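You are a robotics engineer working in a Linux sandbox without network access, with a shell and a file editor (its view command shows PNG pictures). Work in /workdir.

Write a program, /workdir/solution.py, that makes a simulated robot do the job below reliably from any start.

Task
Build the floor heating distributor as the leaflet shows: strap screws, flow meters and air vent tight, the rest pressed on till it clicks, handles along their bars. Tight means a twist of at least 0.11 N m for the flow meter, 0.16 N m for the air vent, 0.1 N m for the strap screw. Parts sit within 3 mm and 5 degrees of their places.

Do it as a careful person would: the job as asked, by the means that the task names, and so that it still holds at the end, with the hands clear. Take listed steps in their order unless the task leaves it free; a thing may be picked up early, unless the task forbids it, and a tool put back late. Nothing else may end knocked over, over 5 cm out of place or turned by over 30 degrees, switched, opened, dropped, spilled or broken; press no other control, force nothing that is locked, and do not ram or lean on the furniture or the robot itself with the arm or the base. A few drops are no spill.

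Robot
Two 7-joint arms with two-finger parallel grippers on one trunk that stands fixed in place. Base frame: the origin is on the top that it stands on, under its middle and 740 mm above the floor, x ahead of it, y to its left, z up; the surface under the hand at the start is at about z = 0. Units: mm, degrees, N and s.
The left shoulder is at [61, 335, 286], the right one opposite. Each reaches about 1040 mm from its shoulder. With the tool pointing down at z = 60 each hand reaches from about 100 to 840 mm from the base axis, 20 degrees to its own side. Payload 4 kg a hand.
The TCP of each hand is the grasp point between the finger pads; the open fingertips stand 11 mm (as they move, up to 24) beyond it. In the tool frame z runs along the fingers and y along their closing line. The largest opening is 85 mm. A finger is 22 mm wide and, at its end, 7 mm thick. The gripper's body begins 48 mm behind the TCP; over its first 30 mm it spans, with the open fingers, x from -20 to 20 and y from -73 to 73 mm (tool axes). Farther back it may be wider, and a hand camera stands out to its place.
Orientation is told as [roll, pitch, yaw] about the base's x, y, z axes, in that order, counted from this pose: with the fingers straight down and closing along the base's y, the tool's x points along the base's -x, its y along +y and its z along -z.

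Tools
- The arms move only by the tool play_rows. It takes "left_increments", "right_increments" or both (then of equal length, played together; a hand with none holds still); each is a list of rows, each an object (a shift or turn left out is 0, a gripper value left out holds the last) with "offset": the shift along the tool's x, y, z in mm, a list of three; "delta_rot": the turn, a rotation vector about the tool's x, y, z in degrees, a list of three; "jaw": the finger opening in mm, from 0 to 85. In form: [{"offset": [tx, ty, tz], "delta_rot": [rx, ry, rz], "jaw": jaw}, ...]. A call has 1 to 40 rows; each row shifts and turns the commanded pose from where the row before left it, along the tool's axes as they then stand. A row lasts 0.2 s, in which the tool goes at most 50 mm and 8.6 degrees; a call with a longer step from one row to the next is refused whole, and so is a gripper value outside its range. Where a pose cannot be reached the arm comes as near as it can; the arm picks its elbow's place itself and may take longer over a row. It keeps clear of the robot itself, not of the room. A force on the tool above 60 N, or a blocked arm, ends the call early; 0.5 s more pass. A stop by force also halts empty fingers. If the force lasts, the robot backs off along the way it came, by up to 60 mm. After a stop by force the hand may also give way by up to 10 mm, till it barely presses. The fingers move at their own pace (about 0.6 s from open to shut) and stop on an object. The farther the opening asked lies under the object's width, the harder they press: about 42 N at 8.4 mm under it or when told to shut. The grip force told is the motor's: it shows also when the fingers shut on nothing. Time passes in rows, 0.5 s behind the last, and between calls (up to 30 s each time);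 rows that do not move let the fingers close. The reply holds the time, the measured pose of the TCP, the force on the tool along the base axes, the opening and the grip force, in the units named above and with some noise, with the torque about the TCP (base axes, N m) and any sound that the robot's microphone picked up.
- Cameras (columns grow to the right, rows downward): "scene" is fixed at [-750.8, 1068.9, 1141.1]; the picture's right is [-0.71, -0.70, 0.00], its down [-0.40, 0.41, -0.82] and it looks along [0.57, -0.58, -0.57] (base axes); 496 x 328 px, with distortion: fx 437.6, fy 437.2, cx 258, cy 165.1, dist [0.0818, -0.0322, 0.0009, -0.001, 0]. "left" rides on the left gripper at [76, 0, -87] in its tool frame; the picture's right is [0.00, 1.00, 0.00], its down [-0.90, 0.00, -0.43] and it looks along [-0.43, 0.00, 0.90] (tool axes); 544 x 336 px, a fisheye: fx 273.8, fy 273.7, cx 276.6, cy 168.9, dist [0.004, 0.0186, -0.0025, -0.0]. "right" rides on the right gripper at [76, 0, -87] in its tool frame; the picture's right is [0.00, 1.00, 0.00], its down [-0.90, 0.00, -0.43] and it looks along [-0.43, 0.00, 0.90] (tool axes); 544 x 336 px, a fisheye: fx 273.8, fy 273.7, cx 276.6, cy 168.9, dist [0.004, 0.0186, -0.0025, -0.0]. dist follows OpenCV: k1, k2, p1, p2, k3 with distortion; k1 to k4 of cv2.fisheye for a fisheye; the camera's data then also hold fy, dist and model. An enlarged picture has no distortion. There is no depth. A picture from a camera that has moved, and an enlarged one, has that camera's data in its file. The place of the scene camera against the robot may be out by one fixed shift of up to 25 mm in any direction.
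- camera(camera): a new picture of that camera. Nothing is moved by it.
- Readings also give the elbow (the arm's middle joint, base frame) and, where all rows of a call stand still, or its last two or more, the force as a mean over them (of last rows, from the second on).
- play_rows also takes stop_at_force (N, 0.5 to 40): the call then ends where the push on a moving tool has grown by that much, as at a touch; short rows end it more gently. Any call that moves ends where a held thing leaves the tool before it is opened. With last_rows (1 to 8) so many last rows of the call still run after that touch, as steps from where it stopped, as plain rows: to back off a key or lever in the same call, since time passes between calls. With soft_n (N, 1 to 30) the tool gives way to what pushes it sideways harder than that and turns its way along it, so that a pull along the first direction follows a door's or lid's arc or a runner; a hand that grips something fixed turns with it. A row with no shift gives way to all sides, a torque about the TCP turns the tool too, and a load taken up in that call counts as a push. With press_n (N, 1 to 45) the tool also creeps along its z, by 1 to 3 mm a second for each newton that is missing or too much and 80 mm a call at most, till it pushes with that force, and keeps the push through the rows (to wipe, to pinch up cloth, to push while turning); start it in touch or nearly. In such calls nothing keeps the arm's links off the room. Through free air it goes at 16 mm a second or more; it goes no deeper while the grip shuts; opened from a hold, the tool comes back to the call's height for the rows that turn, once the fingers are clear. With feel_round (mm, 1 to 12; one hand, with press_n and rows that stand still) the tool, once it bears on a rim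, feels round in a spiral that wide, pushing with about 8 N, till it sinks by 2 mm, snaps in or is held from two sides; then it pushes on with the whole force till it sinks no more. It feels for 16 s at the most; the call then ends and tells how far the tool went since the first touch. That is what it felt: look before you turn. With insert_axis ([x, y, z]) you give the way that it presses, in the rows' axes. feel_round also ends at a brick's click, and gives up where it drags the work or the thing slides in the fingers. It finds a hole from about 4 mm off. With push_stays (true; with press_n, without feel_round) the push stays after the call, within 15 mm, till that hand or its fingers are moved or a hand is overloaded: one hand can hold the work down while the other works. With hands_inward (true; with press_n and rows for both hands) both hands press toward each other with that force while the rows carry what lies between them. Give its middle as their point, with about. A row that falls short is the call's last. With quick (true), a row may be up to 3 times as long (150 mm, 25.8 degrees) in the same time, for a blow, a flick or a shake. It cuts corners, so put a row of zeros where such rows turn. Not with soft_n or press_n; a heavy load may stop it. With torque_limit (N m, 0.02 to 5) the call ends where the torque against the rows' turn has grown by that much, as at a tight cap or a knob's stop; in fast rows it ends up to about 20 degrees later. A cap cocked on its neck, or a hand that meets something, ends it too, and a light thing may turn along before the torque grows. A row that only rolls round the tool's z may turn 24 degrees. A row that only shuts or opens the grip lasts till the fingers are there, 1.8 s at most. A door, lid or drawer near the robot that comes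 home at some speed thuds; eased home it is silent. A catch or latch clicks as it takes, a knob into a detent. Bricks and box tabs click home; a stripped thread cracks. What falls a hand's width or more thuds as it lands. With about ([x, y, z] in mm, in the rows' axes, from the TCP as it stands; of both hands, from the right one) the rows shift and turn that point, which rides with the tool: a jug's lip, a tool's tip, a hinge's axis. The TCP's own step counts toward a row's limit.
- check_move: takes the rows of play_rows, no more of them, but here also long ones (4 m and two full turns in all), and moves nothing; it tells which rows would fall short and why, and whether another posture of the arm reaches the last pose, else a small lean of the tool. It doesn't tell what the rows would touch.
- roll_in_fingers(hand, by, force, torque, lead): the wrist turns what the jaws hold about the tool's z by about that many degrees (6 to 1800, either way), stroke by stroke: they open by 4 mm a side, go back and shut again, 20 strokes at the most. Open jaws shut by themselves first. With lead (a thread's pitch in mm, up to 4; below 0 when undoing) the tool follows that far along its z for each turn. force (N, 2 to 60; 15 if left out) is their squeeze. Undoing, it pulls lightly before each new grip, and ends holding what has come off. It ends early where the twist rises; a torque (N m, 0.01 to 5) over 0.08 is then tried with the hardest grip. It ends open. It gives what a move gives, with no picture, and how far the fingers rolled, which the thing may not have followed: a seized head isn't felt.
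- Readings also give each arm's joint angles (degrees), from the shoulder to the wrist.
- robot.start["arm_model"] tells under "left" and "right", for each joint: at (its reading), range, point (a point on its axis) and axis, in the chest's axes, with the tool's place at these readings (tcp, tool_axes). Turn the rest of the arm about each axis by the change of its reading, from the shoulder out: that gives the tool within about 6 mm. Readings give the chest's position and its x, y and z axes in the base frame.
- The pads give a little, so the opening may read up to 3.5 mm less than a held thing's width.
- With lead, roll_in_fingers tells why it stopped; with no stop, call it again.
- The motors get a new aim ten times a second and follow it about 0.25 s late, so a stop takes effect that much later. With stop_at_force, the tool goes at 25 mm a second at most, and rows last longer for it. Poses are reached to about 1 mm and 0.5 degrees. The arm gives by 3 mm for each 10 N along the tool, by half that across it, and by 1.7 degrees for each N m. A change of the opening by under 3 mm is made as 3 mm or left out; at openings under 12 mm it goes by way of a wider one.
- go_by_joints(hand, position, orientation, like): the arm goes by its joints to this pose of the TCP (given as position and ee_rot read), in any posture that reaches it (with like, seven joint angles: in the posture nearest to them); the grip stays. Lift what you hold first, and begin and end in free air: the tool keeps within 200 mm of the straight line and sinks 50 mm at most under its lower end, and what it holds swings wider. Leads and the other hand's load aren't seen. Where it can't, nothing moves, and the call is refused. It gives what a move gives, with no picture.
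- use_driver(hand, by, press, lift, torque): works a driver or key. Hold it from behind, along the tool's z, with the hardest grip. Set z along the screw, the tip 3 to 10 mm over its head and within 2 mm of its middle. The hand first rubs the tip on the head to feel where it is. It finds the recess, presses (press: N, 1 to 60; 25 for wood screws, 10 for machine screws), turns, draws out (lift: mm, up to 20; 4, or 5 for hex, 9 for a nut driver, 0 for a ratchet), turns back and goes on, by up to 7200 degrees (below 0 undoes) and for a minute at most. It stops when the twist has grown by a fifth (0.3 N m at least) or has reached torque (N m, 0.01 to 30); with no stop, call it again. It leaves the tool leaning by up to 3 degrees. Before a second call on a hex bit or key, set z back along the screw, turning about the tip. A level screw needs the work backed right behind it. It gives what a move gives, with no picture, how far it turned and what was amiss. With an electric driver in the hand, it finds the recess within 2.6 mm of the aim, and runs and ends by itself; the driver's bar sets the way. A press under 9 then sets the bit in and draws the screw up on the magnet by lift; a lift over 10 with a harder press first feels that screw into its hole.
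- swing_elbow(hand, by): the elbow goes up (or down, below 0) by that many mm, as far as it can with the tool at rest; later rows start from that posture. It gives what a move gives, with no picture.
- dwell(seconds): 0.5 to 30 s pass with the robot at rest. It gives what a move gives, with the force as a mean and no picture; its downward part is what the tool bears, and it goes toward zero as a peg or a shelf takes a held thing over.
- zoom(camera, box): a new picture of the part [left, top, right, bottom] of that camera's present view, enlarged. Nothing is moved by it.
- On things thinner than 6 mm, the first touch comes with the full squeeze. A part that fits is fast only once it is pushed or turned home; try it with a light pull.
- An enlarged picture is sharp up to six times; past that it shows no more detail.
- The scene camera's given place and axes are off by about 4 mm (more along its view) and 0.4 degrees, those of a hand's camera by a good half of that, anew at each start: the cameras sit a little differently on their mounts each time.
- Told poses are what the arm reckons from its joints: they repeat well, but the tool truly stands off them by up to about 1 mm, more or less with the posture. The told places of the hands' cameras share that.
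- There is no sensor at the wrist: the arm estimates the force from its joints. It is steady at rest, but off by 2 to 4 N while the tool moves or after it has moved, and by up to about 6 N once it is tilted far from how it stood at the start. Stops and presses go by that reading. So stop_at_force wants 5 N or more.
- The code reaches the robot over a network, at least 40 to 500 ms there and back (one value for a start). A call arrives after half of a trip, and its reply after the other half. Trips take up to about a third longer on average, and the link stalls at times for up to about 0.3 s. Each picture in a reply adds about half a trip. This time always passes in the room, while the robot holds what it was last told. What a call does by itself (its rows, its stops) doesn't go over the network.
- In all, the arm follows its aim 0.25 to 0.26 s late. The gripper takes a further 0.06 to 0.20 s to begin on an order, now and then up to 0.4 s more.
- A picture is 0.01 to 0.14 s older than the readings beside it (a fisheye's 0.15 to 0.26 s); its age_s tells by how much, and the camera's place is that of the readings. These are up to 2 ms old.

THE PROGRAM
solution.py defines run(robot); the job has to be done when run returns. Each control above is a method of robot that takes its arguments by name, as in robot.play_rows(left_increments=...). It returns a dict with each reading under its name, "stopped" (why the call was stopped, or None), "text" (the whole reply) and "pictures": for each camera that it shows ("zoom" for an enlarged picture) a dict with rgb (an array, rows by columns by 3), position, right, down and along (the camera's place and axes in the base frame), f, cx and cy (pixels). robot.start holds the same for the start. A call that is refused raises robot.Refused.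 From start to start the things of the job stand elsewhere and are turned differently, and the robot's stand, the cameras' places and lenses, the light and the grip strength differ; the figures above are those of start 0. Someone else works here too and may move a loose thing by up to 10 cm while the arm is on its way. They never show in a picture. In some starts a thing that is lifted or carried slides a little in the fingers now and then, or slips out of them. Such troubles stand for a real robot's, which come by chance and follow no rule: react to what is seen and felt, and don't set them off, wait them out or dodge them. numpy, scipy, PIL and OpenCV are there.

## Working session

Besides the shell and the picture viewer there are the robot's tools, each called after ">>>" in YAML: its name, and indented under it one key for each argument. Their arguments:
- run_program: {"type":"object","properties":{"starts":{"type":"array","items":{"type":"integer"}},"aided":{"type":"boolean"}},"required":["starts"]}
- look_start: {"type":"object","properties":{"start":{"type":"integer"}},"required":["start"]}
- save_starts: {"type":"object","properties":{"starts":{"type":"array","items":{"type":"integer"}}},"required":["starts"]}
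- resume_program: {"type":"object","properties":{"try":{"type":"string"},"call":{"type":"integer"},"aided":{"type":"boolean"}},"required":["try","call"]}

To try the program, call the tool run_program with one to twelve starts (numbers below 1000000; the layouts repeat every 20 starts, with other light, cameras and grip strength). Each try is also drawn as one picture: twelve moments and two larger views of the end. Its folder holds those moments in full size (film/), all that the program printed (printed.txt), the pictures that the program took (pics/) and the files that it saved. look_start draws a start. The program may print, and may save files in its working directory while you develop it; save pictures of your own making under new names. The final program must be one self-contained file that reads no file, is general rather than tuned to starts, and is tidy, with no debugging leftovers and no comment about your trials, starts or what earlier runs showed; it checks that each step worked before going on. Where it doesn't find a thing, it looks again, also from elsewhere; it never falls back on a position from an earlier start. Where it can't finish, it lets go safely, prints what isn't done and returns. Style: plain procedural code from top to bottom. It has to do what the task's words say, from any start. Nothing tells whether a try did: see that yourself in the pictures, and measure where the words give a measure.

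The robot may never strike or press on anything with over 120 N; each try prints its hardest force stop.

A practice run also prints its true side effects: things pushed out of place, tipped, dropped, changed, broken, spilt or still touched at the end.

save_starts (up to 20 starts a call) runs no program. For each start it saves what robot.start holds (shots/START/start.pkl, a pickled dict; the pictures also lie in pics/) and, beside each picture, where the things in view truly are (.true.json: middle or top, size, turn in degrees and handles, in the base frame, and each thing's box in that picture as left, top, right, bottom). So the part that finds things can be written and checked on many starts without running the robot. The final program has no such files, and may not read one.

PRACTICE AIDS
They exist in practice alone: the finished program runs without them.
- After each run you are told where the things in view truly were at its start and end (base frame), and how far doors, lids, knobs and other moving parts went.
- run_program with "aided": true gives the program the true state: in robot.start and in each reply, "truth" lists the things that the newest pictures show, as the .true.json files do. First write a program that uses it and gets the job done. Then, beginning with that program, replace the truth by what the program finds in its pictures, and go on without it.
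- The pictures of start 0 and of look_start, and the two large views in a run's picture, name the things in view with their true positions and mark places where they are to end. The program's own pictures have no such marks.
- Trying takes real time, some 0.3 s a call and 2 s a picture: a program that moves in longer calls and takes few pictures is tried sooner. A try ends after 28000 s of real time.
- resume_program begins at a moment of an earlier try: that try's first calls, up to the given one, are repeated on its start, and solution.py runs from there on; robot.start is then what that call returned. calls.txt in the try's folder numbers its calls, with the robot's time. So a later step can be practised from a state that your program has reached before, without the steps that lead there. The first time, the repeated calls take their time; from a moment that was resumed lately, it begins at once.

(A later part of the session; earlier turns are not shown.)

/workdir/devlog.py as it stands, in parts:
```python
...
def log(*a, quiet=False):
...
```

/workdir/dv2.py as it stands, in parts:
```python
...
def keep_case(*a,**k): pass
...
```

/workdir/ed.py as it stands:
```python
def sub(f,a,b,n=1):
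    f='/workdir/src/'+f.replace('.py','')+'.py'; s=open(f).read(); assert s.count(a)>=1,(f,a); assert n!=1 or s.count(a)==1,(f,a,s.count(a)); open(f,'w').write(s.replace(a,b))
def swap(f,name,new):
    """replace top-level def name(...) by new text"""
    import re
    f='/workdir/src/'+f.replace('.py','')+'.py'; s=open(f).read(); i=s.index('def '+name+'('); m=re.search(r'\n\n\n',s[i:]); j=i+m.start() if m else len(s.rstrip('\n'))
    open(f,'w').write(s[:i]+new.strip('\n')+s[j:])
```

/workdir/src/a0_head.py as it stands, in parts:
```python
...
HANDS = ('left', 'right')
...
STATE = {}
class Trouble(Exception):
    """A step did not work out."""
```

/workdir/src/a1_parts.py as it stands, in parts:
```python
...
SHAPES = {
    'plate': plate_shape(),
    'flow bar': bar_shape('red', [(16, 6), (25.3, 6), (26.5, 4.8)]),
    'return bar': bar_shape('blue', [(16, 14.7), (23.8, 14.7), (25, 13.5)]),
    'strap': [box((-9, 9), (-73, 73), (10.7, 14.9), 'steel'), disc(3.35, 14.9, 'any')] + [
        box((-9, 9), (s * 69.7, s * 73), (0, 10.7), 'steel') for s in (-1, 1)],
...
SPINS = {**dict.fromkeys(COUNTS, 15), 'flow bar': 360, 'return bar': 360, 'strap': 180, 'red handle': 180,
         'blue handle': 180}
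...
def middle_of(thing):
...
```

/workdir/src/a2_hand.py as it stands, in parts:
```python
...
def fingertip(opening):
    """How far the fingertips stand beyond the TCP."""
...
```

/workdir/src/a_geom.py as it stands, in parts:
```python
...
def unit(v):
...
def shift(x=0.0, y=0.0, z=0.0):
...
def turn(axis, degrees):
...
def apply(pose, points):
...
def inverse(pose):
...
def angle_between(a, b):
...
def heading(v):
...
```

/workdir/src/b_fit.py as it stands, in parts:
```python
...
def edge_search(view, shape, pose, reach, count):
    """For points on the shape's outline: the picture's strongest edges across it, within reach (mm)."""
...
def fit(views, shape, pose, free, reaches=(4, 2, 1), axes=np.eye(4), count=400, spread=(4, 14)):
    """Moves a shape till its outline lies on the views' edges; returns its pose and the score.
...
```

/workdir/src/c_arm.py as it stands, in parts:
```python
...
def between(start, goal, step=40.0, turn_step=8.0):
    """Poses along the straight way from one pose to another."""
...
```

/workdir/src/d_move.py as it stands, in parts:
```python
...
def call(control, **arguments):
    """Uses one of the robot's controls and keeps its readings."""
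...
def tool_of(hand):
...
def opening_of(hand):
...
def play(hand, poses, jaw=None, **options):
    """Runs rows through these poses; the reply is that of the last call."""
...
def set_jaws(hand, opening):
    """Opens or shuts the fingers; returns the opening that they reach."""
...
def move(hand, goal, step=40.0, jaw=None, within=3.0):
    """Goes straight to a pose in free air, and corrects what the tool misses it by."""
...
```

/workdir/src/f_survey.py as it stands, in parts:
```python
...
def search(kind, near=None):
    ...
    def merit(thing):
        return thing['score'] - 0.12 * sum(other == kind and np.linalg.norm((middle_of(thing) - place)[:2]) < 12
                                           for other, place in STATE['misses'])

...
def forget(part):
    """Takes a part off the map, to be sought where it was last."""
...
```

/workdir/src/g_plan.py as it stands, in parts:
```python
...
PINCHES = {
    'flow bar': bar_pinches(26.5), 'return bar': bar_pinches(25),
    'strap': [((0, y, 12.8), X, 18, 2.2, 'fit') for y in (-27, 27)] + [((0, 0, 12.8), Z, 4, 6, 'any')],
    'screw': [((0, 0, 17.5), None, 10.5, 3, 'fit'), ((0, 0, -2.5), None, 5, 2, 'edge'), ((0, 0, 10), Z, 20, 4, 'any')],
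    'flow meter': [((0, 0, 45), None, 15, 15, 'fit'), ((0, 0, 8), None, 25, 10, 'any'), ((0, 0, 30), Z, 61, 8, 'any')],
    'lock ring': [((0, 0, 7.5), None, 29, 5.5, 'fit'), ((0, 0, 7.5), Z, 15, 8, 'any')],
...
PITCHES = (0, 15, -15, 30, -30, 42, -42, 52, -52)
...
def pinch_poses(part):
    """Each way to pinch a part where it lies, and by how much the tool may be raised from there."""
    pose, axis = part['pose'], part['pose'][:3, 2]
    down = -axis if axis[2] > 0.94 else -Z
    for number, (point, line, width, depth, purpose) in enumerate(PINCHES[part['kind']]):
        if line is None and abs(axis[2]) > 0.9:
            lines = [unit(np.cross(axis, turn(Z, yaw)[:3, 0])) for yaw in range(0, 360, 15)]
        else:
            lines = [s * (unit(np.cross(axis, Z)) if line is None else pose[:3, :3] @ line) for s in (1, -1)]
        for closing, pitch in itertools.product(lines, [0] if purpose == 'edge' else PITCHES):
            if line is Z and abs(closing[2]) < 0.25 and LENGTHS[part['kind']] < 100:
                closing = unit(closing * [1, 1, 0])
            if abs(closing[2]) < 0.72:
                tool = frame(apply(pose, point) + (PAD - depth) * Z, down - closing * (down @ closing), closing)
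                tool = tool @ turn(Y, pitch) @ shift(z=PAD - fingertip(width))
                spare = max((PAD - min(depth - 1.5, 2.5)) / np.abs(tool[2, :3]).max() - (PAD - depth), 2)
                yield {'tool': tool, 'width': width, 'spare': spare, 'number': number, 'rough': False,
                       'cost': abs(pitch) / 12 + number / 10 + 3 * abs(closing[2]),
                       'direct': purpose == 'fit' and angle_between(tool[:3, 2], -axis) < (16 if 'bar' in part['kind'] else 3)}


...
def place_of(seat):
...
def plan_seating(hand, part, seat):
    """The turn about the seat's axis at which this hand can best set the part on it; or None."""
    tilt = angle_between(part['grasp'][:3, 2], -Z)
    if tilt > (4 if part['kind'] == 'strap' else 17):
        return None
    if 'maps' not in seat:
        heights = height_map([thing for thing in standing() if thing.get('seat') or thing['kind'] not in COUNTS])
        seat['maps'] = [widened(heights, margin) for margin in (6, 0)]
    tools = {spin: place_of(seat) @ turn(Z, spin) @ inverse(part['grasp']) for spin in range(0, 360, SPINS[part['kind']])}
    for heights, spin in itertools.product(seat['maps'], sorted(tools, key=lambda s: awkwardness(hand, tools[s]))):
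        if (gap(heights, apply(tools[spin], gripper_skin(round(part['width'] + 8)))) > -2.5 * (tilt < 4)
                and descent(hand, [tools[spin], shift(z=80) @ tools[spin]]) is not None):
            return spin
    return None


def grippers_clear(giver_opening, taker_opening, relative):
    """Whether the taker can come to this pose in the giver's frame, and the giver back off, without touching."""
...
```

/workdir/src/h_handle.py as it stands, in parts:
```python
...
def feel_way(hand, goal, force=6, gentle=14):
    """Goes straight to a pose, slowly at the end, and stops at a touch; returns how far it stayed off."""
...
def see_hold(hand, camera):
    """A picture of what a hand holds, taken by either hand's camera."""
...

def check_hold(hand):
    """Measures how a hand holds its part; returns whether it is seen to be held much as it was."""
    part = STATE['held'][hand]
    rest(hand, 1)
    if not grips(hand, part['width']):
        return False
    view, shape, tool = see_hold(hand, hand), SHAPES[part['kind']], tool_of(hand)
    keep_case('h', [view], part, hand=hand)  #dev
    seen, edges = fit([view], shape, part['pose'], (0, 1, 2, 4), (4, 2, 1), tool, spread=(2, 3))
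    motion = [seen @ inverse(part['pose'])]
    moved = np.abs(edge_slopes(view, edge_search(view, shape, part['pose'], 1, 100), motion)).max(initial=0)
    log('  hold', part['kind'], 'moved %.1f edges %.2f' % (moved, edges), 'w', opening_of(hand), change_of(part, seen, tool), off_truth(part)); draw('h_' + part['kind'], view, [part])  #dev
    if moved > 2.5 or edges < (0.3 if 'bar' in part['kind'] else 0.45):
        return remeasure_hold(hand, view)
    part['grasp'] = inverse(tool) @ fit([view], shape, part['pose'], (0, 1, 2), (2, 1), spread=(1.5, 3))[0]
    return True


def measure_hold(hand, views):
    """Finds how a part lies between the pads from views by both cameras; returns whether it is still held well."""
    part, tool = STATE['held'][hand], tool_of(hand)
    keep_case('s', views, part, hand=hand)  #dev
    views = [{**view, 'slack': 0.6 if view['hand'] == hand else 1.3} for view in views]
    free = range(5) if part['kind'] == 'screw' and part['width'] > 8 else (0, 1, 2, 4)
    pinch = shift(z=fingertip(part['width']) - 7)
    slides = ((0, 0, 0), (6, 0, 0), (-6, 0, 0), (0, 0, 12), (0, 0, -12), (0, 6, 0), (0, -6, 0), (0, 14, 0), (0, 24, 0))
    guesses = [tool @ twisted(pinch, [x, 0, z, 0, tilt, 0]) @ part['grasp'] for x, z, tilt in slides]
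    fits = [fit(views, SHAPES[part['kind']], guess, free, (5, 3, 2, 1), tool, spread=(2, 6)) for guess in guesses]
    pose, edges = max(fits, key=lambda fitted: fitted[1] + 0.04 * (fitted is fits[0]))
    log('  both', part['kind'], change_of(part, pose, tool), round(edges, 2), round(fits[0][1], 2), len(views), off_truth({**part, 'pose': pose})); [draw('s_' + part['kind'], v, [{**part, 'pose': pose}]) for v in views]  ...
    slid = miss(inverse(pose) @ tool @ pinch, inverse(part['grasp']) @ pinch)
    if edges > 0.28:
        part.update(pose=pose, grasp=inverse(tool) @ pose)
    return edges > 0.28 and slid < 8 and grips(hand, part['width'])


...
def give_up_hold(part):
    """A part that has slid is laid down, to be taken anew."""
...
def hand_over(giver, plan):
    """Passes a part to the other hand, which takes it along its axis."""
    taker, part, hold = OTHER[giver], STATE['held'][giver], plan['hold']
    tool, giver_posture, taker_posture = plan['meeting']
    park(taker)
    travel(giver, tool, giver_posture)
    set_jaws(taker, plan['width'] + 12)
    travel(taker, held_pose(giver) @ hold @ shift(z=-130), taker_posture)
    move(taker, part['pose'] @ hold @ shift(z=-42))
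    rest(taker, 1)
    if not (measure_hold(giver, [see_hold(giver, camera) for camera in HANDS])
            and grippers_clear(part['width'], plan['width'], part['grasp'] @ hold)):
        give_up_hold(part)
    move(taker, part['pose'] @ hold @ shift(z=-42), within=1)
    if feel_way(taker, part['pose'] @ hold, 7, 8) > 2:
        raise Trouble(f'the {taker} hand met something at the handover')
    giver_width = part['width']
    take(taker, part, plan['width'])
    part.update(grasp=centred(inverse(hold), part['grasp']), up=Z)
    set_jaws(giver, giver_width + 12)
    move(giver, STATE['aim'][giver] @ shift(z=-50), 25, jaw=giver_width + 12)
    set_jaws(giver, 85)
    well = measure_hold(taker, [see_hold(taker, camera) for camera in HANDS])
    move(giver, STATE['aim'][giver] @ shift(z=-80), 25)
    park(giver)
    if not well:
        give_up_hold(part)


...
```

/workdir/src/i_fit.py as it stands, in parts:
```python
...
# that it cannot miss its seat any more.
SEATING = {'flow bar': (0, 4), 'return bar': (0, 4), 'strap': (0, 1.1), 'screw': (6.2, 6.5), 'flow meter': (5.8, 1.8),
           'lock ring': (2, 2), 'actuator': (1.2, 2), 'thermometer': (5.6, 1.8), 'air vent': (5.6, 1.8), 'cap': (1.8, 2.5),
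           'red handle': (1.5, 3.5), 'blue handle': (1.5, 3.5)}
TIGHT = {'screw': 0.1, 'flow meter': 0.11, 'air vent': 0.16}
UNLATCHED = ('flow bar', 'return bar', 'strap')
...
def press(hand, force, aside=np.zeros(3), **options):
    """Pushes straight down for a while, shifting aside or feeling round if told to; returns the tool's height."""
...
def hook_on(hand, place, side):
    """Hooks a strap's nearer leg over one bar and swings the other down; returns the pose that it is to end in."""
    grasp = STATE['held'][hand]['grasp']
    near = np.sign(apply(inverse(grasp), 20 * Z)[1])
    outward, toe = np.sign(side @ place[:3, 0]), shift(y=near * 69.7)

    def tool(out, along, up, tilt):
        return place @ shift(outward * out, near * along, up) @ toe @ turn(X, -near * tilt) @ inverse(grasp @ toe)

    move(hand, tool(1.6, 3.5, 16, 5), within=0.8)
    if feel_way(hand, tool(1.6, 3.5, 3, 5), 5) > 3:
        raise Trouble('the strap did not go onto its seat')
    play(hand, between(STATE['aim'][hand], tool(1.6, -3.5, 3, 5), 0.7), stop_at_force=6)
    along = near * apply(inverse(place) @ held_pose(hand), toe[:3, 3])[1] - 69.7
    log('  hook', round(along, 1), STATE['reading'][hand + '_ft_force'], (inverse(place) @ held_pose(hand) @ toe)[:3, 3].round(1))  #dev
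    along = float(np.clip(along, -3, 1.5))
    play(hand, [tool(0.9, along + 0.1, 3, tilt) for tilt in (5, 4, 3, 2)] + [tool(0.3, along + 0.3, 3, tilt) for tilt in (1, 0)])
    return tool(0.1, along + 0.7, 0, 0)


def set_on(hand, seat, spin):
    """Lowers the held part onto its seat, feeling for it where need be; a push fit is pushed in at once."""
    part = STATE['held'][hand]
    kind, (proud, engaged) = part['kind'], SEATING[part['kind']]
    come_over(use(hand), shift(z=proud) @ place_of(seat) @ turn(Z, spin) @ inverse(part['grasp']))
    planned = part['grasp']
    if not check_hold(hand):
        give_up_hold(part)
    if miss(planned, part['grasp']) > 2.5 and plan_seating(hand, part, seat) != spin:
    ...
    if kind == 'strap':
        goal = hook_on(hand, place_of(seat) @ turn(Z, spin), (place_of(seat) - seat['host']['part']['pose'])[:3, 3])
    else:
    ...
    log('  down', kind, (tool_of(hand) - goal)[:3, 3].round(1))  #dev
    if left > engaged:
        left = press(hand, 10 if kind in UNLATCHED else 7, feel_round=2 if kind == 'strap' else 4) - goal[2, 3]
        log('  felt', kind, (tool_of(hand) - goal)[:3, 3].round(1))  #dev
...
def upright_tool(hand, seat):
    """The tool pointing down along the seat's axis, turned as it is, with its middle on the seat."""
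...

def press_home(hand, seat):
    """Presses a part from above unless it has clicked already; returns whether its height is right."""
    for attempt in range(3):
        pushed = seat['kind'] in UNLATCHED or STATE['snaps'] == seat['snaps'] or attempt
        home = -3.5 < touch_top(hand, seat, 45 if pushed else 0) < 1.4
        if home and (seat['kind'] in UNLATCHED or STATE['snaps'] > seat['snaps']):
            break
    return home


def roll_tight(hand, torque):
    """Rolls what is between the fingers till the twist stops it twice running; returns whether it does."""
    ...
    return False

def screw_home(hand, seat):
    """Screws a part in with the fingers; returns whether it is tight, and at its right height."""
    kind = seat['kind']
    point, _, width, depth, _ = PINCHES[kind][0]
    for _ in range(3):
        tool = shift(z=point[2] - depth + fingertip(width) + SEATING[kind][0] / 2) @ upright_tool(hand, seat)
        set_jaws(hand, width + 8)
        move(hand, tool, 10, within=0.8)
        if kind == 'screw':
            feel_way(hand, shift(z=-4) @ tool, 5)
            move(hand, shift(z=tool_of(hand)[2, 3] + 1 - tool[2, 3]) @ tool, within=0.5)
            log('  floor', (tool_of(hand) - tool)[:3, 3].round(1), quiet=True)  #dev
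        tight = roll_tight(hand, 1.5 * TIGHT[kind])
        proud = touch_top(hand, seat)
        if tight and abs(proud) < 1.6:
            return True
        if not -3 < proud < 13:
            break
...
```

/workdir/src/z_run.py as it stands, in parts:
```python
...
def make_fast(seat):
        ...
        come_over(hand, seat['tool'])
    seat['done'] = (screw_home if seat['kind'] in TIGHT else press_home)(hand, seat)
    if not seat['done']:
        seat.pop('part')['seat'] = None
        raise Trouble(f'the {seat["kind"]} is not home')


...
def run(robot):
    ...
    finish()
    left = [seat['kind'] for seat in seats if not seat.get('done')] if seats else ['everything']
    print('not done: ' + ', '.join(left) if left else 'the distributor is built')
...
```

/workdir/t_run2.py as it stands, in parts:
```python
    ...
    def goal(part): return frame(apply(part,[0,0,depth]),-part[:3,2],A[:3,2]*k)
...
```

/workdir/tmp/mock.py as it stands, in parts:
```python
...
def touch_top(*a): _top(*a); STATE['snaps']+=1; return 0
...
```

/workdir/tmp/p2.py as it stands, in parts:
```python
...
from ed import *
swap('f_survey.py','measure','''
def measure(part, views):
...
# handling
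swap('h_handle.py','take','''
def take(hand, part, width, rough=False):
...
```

```bash
cd /workdir && cat > tmp/e.py <<'EOF'
from ed import *
sub('h_handle',"""    views = [{**view, 'slack': 0.6 if view['hand'] == hand else 1.3} for view in views]
""","""    views = [view for view in views if shows_enough(view, part)] or views
    views = [{**view, 'slack': 0.6 if view['hand'] == hand else 1.3} for view in views]
""")
sub('h_handle','''def check_hold(hand):''','''def shows_enough(view, part):
    """Whether the fingers leave enough of a part in sight to measure it."""
    return len(edge_search(view, SHAPES[part['kind']], part['pose'], 1, 400)['points']) > 70


def check_hold(hand):''')
sub('h_handle',"""    keep_case('h', [view], part, hand=hand)  #dev
""","""    keep_case('h', [view], part, hand=hand)  #dev
    if not shows_enough(view, part):
        return True
""")
sub('h_handle',"""    if not (measure_hold(giver, [see_hold(giver, camera) for camera in HANDS])
            and grippers_clear(part['width'], plan['width'], part['grasp'] @ hold)):
        give_up_hold(part)
""","""    views = [see_hold(giver, camera) for camera in (giver, taker)]
    if not (measure_hold(giver, views) and grippers_clear(part['width'], plan['width'], part['grasp'] @ hold)):
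        give_up_hold(part)
    part['pose'] = fit(views[1:], SHAPES[part['kind']], part['pose'], (0, 1, 2), (2.5, 1.5), spread=(1, 1))[0]
""")
# pinches
sub('g_plan',"""    'screw': [((0, 0, 17.5), None, 10.5, 3, 'fit'), ((0, 0, -2.5), None, 5, 2, 'edge'), ((0, 0, 10), Z, 20, 4, 'any')],
""","""    'screw': [((0, 0, 17.5), None, 10.5, 5, 'fit'), ((0, 0, -2.5), None, 5, 2, 'edge'), ((0, 0, 10), Z, 20, 4, 'any'),
              ((0, 0, 1), None, 5, 6, 'any')],
""")
sub('g_plan',"""        for closing, pitch in itertools.product(lines, [0] if purpose == 'edge' else PITCHES):
""","""        inward = unit(middle_of(part) - apply(pose, point)) * (purpose == 'edge')
        for closing, pitch in itertools.product(lines, [0] if purpose == 'edge' else PITCHES):
""")
sub('g_plan',"            if abs(closing[2]) < 0.72:\n","            if abs(closing[2]) < 0.72 and inward[2] > -0.6:\n")
sub('g_plan',"'cost': abs(pitch) / 12 + number / 10 + 3 * abs(closing[2]),","'cost': abs(pitch) / 12 + number / 10 + 3 * abs(closing[2]) + 2 * (inward @ tool[:3, 0] < 0),")
sub('g_plan',"""    tools = {spin: place_of(seat) @ turn(Z, spin) @ inverse(part['grasp']) for spin in range(0, 360, SPINS[part['kind']])}
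""","""    place = shift(z=SEATING[part['kind']][0] * (part['kind'] in TIGHT)) @ place_of(seat)
    tools = {spin: place @ turn(Z, spin) @ inverse(part['grasp']) for spin in range(0, 360, SPINS[part['kind']])}
""")
# seating
sub('i_fit',"'screw': (6.2, 6.5)","'screw': (6.2, 2.7)")
sub('i_fit',"TIGHT = {'screw': 0.1, 'flow meter': 0.11, 'air vent': 0.16}","""# The twist that counts as tight, and how high above the part's foot the fingertips work when it is home.
TIGHT = {'screw': (0.1, 17.6), 'flow meter': (0.11, 33), 'air vent': (0.16, 30)}""")
sub('i_fit',"""    play(hand, between(STATE['aim'][hand], tool(1.6, -3.5, 3, 5), 0.7), stop_at_force=6)
""","""    play(hand, between(STATE['aim'][hand], tool(1.6, -5, 3, 5), 0.7), stop_at_force=11)
""")
sub('i_fit',"along = float(np.clip(along, -3, 1.5))","along = float(np.clip(along, -3.5, 1))")
sub('i_fit','''def set_on(hand, seat, spin):''','''def peck(hand, goal, toward, engaged):
    """Lifts a screw a little and sets it down again, round about, till it drops into its thread."""
    for k in range(12):
        aside = shift(*(0.9 if k < 6 else 1.6) * turn(Z, heading(toward) + 60 * k + 30 * (k > 5))[:3, 0]) @ goal
        play(hand, [shift(z=tool_of(hand)[2, 3] + 1.5 - goal[2, 3]) @ aside] * 2)
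        left = feel_way(hand, shift(z=-3) @ aside, 5) - 3
        log('  peck', k, round(heading(toward)), (tool_of(hand) - goal)[:3, 3].round(1), quiet=True)  #dev
        if left < engaged:
            break
    return left


def set_on(hand, seat, spin):''')
sub('i_fit',"""    if left > engaged:
        left = press(""","""    if left > engaged and kind == 'screw':
        left = peck(hand, goal, (place_of(seat['host']) - place_of(seat))[:3, 3], engaged)
    elif left > engaged:
        left = press(""")
swap('i_fit','roll_tight','''def roll_tight(hand, seat, level):
    """Rolls a part with the tool at this level till the twist stops it twice running; returns whether it does."""
    stopped = False
    for _ in range(12):
        tool = upright_tool(hand, seat)
        move(hand, shift(z=level - tool[2, 3]) @ tool, within=0.4)
        z0 = tool_of(hand)[2, 3]  #dev
        reply = call('roll_in_fingers', hand=hand, by=200 if stopped else 720, force=30, lead=0.05,
                     torque=1.5 * TIGHT[seat['kind']][0])
        log('  roll', round(z0 - level, 1), (tool_of(hand) - shift(z=level - tool[2, 3]) @ tool)[:3, 3].round(1), round(angle_between(tool_of(hand)[:3, 2], -Z), 1), opening_of(hand), quiet=True)  #dev
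        STATE['aim'][hand] = tool_of(hand)
        again, stopped = stopped, 'torque asked for' in reply['text'] or 'too hard' in reply['text']
        if again and stopped and (abs(reply.get('fingers rolled', 0)) < 25 or 'too hard' in reply['text']):
            return True
        if 'nothing' in reply['text']:
            break
    return False
''')
swap('i_fit','screw_home','''def screw_home(hand, seat):
    """Screws a part in with the fingers; returns how far it stands proud in the end."""
    kind, width = seat['kind'], PINCHES[seat['kind']][0][2]
    for attempt in range(4):
        tool = shift(z=TIGHT[kind][1] + fingertip(width)) @ upright_tool(hand, seat)
        set_jaws(hand, width + 8)
        move(hand, tool, 10, within=0.8)
        level = tool[2, 3]
        if kind == 'screw':
            level += feel_way(hand, shift(z=-4) @ tool, 5) - 4 + 0.7 - 0.2 * attempt
            log('  floor', round(level - tool[2, 3], 1), quiet=True)  #dev
        seat['slack'] = not roll_tight(hand, seat, level)
        proud = touch_top(hand, seat)
        if proud < -2 or proud > 13 or proud < 1.6 and not seat['slack']:
            break
    return proud
''')
swap('i_fit','press_home','''def press_home(hand, seat):
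    """Presses a part from above unless it has clicked already; returns how far it stands proud in the end."""
    for attempt in range(3):
        pushed = seat['kind'] in UNLATCHED or STATE['snaps'] == seat['snaps'] or attempt
        proud = touch_top(hand, seat, 45 if pushed else 0)
        seat['slack'] = seat['kind'] not in UNLATCHED and STATE['snaps'] == seat['snaps']
        if proud < -3.5 or proud < 1.4 and not seat['slack']:
            break
    return proud
''')
sub('z_run',"""    seat['done'] = (screw_home if seat['kind'] in TIGHT else press_home)(hand, seat)
    if not seat['done']:
        seat.pop('part')['seat'] = None
        raise Trouble(f'the {seat["kind"]} is not home')
""","""    proud = (screw_home if seat['kind'] in TIGHT else press_home)(hand, seat)
    gone = proud < (-2 if seat['kind'] == 'screw' else -3.5)
    seat['done'] = not gone and proud < 1.6
    if not seat['done']:
        part = seat.pop('part')
        part['seat'] = None
        if gone:
            forget(part)
        raise Trouble(f'the {seat["kind"]} is not home')
""")
sub('z_run',"if not seat.get('done')] if seats","if not seat.get('done') or seat['slack']] if seats")
sub('f_survey',"[:2]) < 12\n","[:2]) < 6\n")
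EOF
python tmp/e.py && sed -n '/^def meeting/,/^def plan_handover/p' src/g_plan.py | head -5
```

```text
def meeting(giver, relative):
    """Where the giver's tool goes for a handover, and the postures of both arms; or None."""
    apart = SIDE[giver] * (relative[:3, 2] - Z)
    up = -(relative[:3, 2] + Z) + 0.05 * X
    local = frame(apply(relative, [0, 0, 20]) / 2, up - unit(apart) * (up @ unit(apart)), apart)
```

```bash
cd /workdir; ls; wc -l src/*; cat mk.sh
```

```text
__pycache__
dev.py
devlog.py
dv.py
dv2.py
ed.py
lg.sh
lib0.py
mk.sh
mont.py
old
pics
runs
shots
solution.py
src
start0
t_cal.py
t_run.py
t_run2.py
t_shape1.py
t_shape2.py
t_shape3.py
tmp
    25 src/a0_head.py
   116 src/a1_parts.py
    31 src/a2_hand.py
   135 src/a_geom.py
   140 src/b_fit.py
    84 src/c_arm.py
   274 src/d_move.py
    92 src/e1_look.py
   286 src/e2_find.py
   124 src/f_survey.py
   219 src/g_plan.py
   305 src/h_handle.py
   202 src/i_fit.py
   124 src/z_run.py
  2157 total
#!/bin/sh
# usage: ./mk.sh extra.py...   (src files in order, dev helpers, then the extras);  ./mk.sh final  (no dev lines)
cd /workdir; F="src/a0_head.py src/a_geom.py src/a1_parts.py src/a2_hand.py $(ls src/[b-z]*.py | LC_ALL=C sort)"
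if [ "$1" = final ]; then cat $F | grep -v '#dev$' > solution.py; else cat $F devlog.py "$@" > solution.py; fi
python -m py_compile solution.py
```

```bash
cd /workdir; cat src/g_plan.py
```

```text
# ---------------------------------------------------------------- planning how to take a part to its seat

def bar_pinches(top):
    return [((x, 0, 0), Y, 34, 15, 'fit') for x in (-10, -45)] + [((0, 0, top / 2 - 19.6), Z, top + 39.2, 11, 'any')]


# Where a part can be pinched: the point between the pads, the closing line (None: any line across the axis), the
# width there, how far the fingertips go past the point, and the use: to fit the part, or with the pads' edge alone.
HANDLE_PINCHES = [((0, 0, 7), Y, 18, 5, 'fit'), ((-26, 0, 14), Y, 6, 5, 'edge'), ((0, 0, 14.7), X, 53, 4, 'any')]
PINCHES = {
    'flow bar': bar_pinches(26.5), 'return bar': bar_pinches(25),
    'strap': [((0, y, 12.8), X, 18, 2.2, 'fit') for y in (-27, 27)] + [((0, 0, 12.8), Z, 4, 6, 'any')],
    'screw': [((0, 0, 17.5), None, 10.5, 5, 'fit'), ((0, 0, -2.5), None, 5, 2, 'edge'), ((0, 0, 10), Z, 20, 4, 'any'),
              ((0, 0, 1), None, 5, 6, 'any')],
    'flow meter': [((0, 0, 45), None, 15, 15, 'fit'), ((0, 0, 8), None, 25, 10, 'any'), ((0, 0, 30), Z, 61, 8, 'any')],
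    'lock ring': [((0, 0, 7.5), None, 29, 5.5, 'fit'), ((0, 0, 7.5), Z, 15, 8, 'any')],
    'actuator': [((0, 0, 35), None, 40, 7, 'fit'), ((0, 0, 12), None, 40, 12, 'any'), ((0, 0, 26), Z, 52, 8, 'any')],
    'thermometer': [((0, 0, 19), None, 40, 7, 'fit'), ((0, 0, 13), Z, 26.5, 8, 'any')],
    'air vent': [((0, 0, 35), None, 32, 8, 'fit'), ((0, 0, 11), None, 32, 12, 'any'), ((0, 0, 26), Z, 53, 8, 'any')],
    'cap': [((0, 0, 8), None, 14, 6, 'fit'), ((0, 0, 11), None, 14, 3, 'fit'), ((0, 0, -6), None, 14, 5, 'edge')],
    'red handle': HANDLE_PINCHES, 'blue handle': HANDLE_PINCHES,
}
PITCHES = (0, 15, -15, 30, -30, 42, -42, 52, -52)
PAD = 11.0


def descent(hand, way):
    """A posture at the last of these poses from which the arm can come back along them to the first; or None."""
    if not 255 < np.linalg.norm(wrist_reach(hand, way[0])) < 715:
        return None
    poses = [pose for high, low in zip(way[::-1], way[-2::-1]) for pose in between(high, low)]
    for joints in itertools.islice(postures(hand, way[-1]), 3):
        track = rehearse(hand, joints, poses)
        if track and all(arms_clear(hand, q, parked_balls(OTHER[hand]), 28) for q in (joints, track[-1])):
            return joints
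    return None


def awkwardness(hand, tool):
    """Grows as the arm has to fold up or stretch out, and as the wrist has to twist."""
    reach = wrist_reach(hand, tool)
    twist = abs(wrap(heading(tool[:3, 0]) - heading(reach)))
    return (max(0, 300 - np.linalg.norm(reach)) / 30 + max(0, np.linalg.norm(reach) - 560) / 60
            + twist / 400 + max(0, twist - 130) / 20)


def pinch_poses(part):
    """Each way to pinch a part where it lies, and by how much the tool may be raised from there."""
    pose, axis = part['pose'], part['pose'][:3, 2]
    down = -axis if axis[2] > 0.94 else -Z
    for number, (point, line, width, depth, purpose) in enumerate(PINCHES[part['kind']]):
        if line is None and abs(axis[2]) > 0.9:
            lines = [unit(np.cross(axis, turn(Z, yaw)[:3, 0])) for yaw in range(0, 360, 15)]
        else:
            lines = [s * (unit(np.cross(axis, Z)) if line is None else pose[:3, :3] @ line) for s in (1, -1)]
        inward = unit(middle_of(part) - apply(pose, point)) * (purpose == 'edge')
        for closing, pitch in itertools.product(lines, [0] if purpose == 'edge' else PITCHES):
            if line is Z and abs(closing[2]) < 0.25 and LENGTHS[part['kind']] < 100:
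                closing = unit(closing * [1, 1, 0])
            if abs(closing[2]) < 0.72 and inward[2] > -0.6:
                tool = frame(apply(pose, point) + (PAD - depth) * Z, down - closing * (down @ closing), closing)
                tool = tool @ turn(Y, pitch) @ shift(z=PAD - fingertip(width))
                spare = max((PAD - min(depth - 1.5, 2.5)) / np.abs(tool[2, :3]).max() - (PAD - depth), 2)
                yield {'tool': tool, 'width': width, 'spare': spare, 'number': number, 'rough': False,
                       'cost': abs(pitch) / 12 + number / 10 + 3 * abs(closing[2]) + 2 * (inward @ tool[:3, 0] < 0),
                       'direct': purpose == 'fit' and angle_between(tool[:3, 2], -axis) < (16 if 'bar' in part['kind'] else 3)}


def rough_pinches(part):
    """Ways to take a part anyhow from above, which will do to get it out of a corner or a bad pose."""
    kind, pose, middle = part['kind'], part['pose'], middle_of(part)
    points = apply(pose, SKINS[kind])
    if 'bar' in kind:
        tips = [shift(*apply(pose, [-25, 0, 0]) - 17 * Z) @ turn(Z, heading(pose[:3, 0]) + yaw) for yaw in (0, 180)]
        points, spare = apply(pose, SKINS[kind][np.abs(SKINS[kind][:, 0] + 25) < 9]), 5
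    else:
        tips = [shift(*middle[:2], points[:, 2].min() + 1) @ turn(Z, yaw) @ shift(offset)
                for yaw in range(0, 360, 15) for offset in (0, 5, -5, 9, -9)]
        spare = middle[2] - points[:, 2].min() - 3
    for tip in tips:
        local = apply(inverse(tip), points)
        across = local[np.abs(local[:, 0]) < PAD, 1]
        width, aside = float(np.ptp(across).round()) if len(across) else 99, np.linalg.norm(tip[:2, 3] - middle[:2])
        for pitch in (0, 25, -25, 45, -45)[:(width < 70) * (5 if aside < 1 or 'bar' in kind else 1)]:
            edge = PAD * pitch / 45 * ('bar' not in kind)
            tool = tip @ shift(0, across.min() + np.ptp(across) / 2, (PAD - abs(edge)) * np.sin(np.radians(abs(pitch))))
            yield {'tool': tool @ DOWN @ turn(Y, pitch) @ shift(edge, 0, -fingertip(width)), 'width': width,
                   'spare': spare, 'number': -1, 'rough': True, 'direct': False,
                   'cost': 8 + aside / 6 + width / 30 + abs(pitch) / 12}


def pinch_options(part, others):
    """The pinches for which the gripper has room; tight ones cost more."""
    own, heights, poses = height_map([part]), height_map(others), [*pinch_poses(part), *rough_pinches(part)]
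    for margin, slack, cost in ((6, 9, 0), (3, 5, 1.5), (1, 2.5, 4)):
        around = widened(heights, margin)
        both, cramped = np.maximum(around, own), []
        for pinch in poses:
            opening = min(round(pinch['width'] + 2 * slack), 85)
            lack = 0.8 - min(gap(both, apply(pinch['tool'], gripper_skin(opening))),
                             gap(around, apply(pinch['tool'], gripper_skin(round(pinch['width'])))))
            if lack < pinch['spare']:
                yield {**pinch, 'tool': shift(z=max(lack, 0)) @ pinch['tool'], 'opening': opening,
                       'centred': inverse(pinch['tool']) @ part['pose'], 'cost': pinch['cost'] + cost + max(lack, 0) / 5}
            if lack > min(pinch['spare'], 2):
                cramped.append(pinch)
        poses = cramped


def place_of(seat):
    return seat['host']['part']['pose'] @ seat['local']


def plan_seating(hand, part, seat):
    """The turn about the seat's axis at which this hand can best set the part on it; or None."""
    tilt = angle_between(part['grasp'][:3, 2], -Z)
    if tilt > (4 if part['kind'] == 'strap' else 17):
        return None
    if 'maps' not in seat:
        heights = height_map([thing for thing in standing() if thing.get('seat') or thing['kind'] not in COUNTS])
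        seat['maps'] = [widened(heights, margin) for margin in (6, 0)]
    place = shift(z=SEATING[part['kind']][0] * (part['kind'] in TIGHT)) @ place_of(seat)
    tools = {spin: place @ turn(Z, spin) @ inverse(part['grasp']) for spin in range(0, 360, SPINS[part['kind']])}
    for heights, spin in itertools.product(seat['maps'], sorted(tools, key=lambda s: awkwardness(hand, tools[s]))):
        if (gap(heights, apply(tools[spin], gripper_skin(round(part['width'] + 8)))) > -2.5 * (tilt < 4)
                and descent(hand, [tools[spin], shift(z=80) @ tools[spin]]) is not None):
            return spin
    return None


def grippers_clear(giver_opening, taker_opening, relative):
    """Whether the taker can come to this pose in the giver's frame, and the giver back off, without touching."""
    for pose in [relative @ shift(z=-back) for back in (0, 15, 30, 60)] + [shift(z=back) @ relative for back in (20, 50)]:
        points = apply(pose, gripper_skin(round(taker_opening)))
        for p in finger_shape(round(giver_opening)) + PALM:
            if ((points @ p['planes'][:, :3].T + p['planes'][:, 3]).max(1) < 1.0).any():
                return False
    return True


def meeting(giver, relative):
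    """Where the giver's tool goes for a handover, and the postures of both arms; or None."""
    apart = SIDE[giver] * (relative[:3, 2] - Z)
    up = -(relative[:3, 2] + Z) + 0.05 * X
    local = frame(apply(relative, [0, 0, 20]) / 2, up - unit(apart) * (up @ unit(apart)), apart)
    for spot, yaw in itertools.product(((340, 0, 240), (390, 0, 280)), (0, 25, -25)):
        tool = shift(*spot) @ turn(Z, yaw) @ inverse(local)
        far = tool @ relative @ shift(z=-130)
        first = next((q for q in itertools.islice(postures(giver, tool), 3)
                      if rehearse(giver, q, between(tool, tool @ shift(z=-130)))), None)
        second = next((q for q in itertools.islice(postures(OTHER[giver], far), 3)
                       if rehearse(OTHER[giver], q, between(far, tool @ relative))), None)
        if first is not None and second is not None and arms_clear(OTHER[giver], second, skeleton(giver, first), 30):
            return tool, first, second
    return None


def plan_handover(giver, part, seat):
    """How the other hand can take the part along its axis so as to fit it; or None."""
    if angle_between(part['grasp'][:3, 2], -Z) < 70:
        return None
    for (point, line, width, depth, purpose), sign in itertools.product(PINCHES[part['kind']], (1, -1)):
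        closing = sign * (np.cross(Z, part['grasp'][1, :3] + 1e-3) if line is None else line)
        hold = frame(point + (fingertip(width) - depth) * Z, -Z, closing)
        if (purpose == 'fit'
                and all(grippers_clear(part['width'] + more, width + more, part['grasp'] @ hold) for more in (0, 12))
                and plan_seating(OTHER[giver], {**part, 'grasp': inverse(hold), 'width': width}, seat) is not None
                and (place := meeting(giver, part['grasp'] @ hold))):
            return {'hold': hold, 'width': width, 'meeting': place}
    return None


def plan_pick(part, seat, others):
    """The best hand and pinch for a part: one that leads to its seat if there is any; or None."""
    options = [{**option, 'hand': hand} for option in pinch_options(part, others) for hand in HANDS]
    for option in options:
        option['cost'] += awkwardness(option['hand'], option['tool']) + sum(
            2 + 5 * (miss(tool, option['tool']) < 12) for hand, tool in part.get('tried', []) if hand == option['hand'])
    best, heights = None, airspace()
    for option in sorted(options, key=lambda o: o['cost']):
        if best and (seat is None or option['cost'] > best['cost'] + 4):
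            break
        hand, held = option['hand'], {**part, 'grasp': inverse(option['tool']) @ part['pose'], 'width': option['width']}
        leads_on = option['direct'] or angle_between(held['grasp'][:3, 2], -Z) >= 70 and not option['rough']
        ways = (way_out(heights, option['tool'], gripper_skin(option['opening']), spare) for spare in (0, 40))
        if (leads_on or not best) and all(descent(hand, way) is not None for way in ways):
            if seat and leads_on and (plan_seating(hand, held, seat) is not None if option['direct'] else plan_handover(hand, held, seat)):
                return {**option, 'leads on': True}
            best = best or {**option, 'leads on': False}
    return best


def plan_spot(hand, part):
    """A pose of the tool that lays the held part on a free spot, where both hands can reach it if that can be."""
    hanging = DOWN @ part['grasp']
    hanging, up = shift(*-hanging[:3, 3]) @ hanging, hanging[:3, :3] @ resting_up(part['kind'], part['up'], 3)
    heights, plate = widened(height_map(standing()), 22), things_of('plate')[0]['pose'][:2, 3]
    spots = np.array([spot for spot in itertools.product(range(120, 680, 20), range(-760, 760, 20)) if on_table(spot, 60)])
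    reaches = np.linalg.norm(spots[:, None] - [[60, 335], [60, -335]], axis=2)
    costs = (np.linalg.norm(spots - tool_of(hand)[:2, 3], axis=1) + 8 * np.maximum(290 - reaches, 0).sum(1)
             + 3 * np.maximum(reaches - 600, 0).sum(1) + 8 * np.maximum(60 - (np.abs(spots - plate) - [95, 170]).max(1), 0))
    costs += 300 * (widened(heights, 60)[tuple((spots - MAP_CORNER).T)] > 60)
    costs += sum(400 * (np.linalg.norm(spots - spot, axis=1) < 70) for spot in part.get('spots', []))
    points = gripper_skin(round(min(part['width'] + 10, 85)))
    for most in (54, 30, 0):
        turns = [rested(part['kind'], turn(Z, yaw) @ tipped(up, Z, most) @ hanging) for yaw in range(0, 360, 30)]
        if apply(turns[0] @ inverse(part['grasp']), points)[:, 2].min() < -3 and most:
            continue
        for spot in spots[np.argsort(costs)]:
            poses = [shift(*spot) @ pose for pose in turns]
            poses = [pose for pose in poses if gap(heights, apply(pose, SKINS[part['kind']][::3]) * [1, 1, 0]) == 0]
            for tool in sorted((pose @ inverse(part['grasp']) for pose in poses), key=lambda t: awkwardness(hand, t)):
                lack = 0.5 - gap(heights, apply(tool, points))
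                if lack < (12 if most else 40) and descent(hand, [tool, shift(z=110) @ tool]) is not None:
                    part.setdefault('spots', []).append(spot)
                    return shift(z=max(lack, 0)) @ tool
    raise Trouble(f'there is no free spot for the {part["kind"]}')
```

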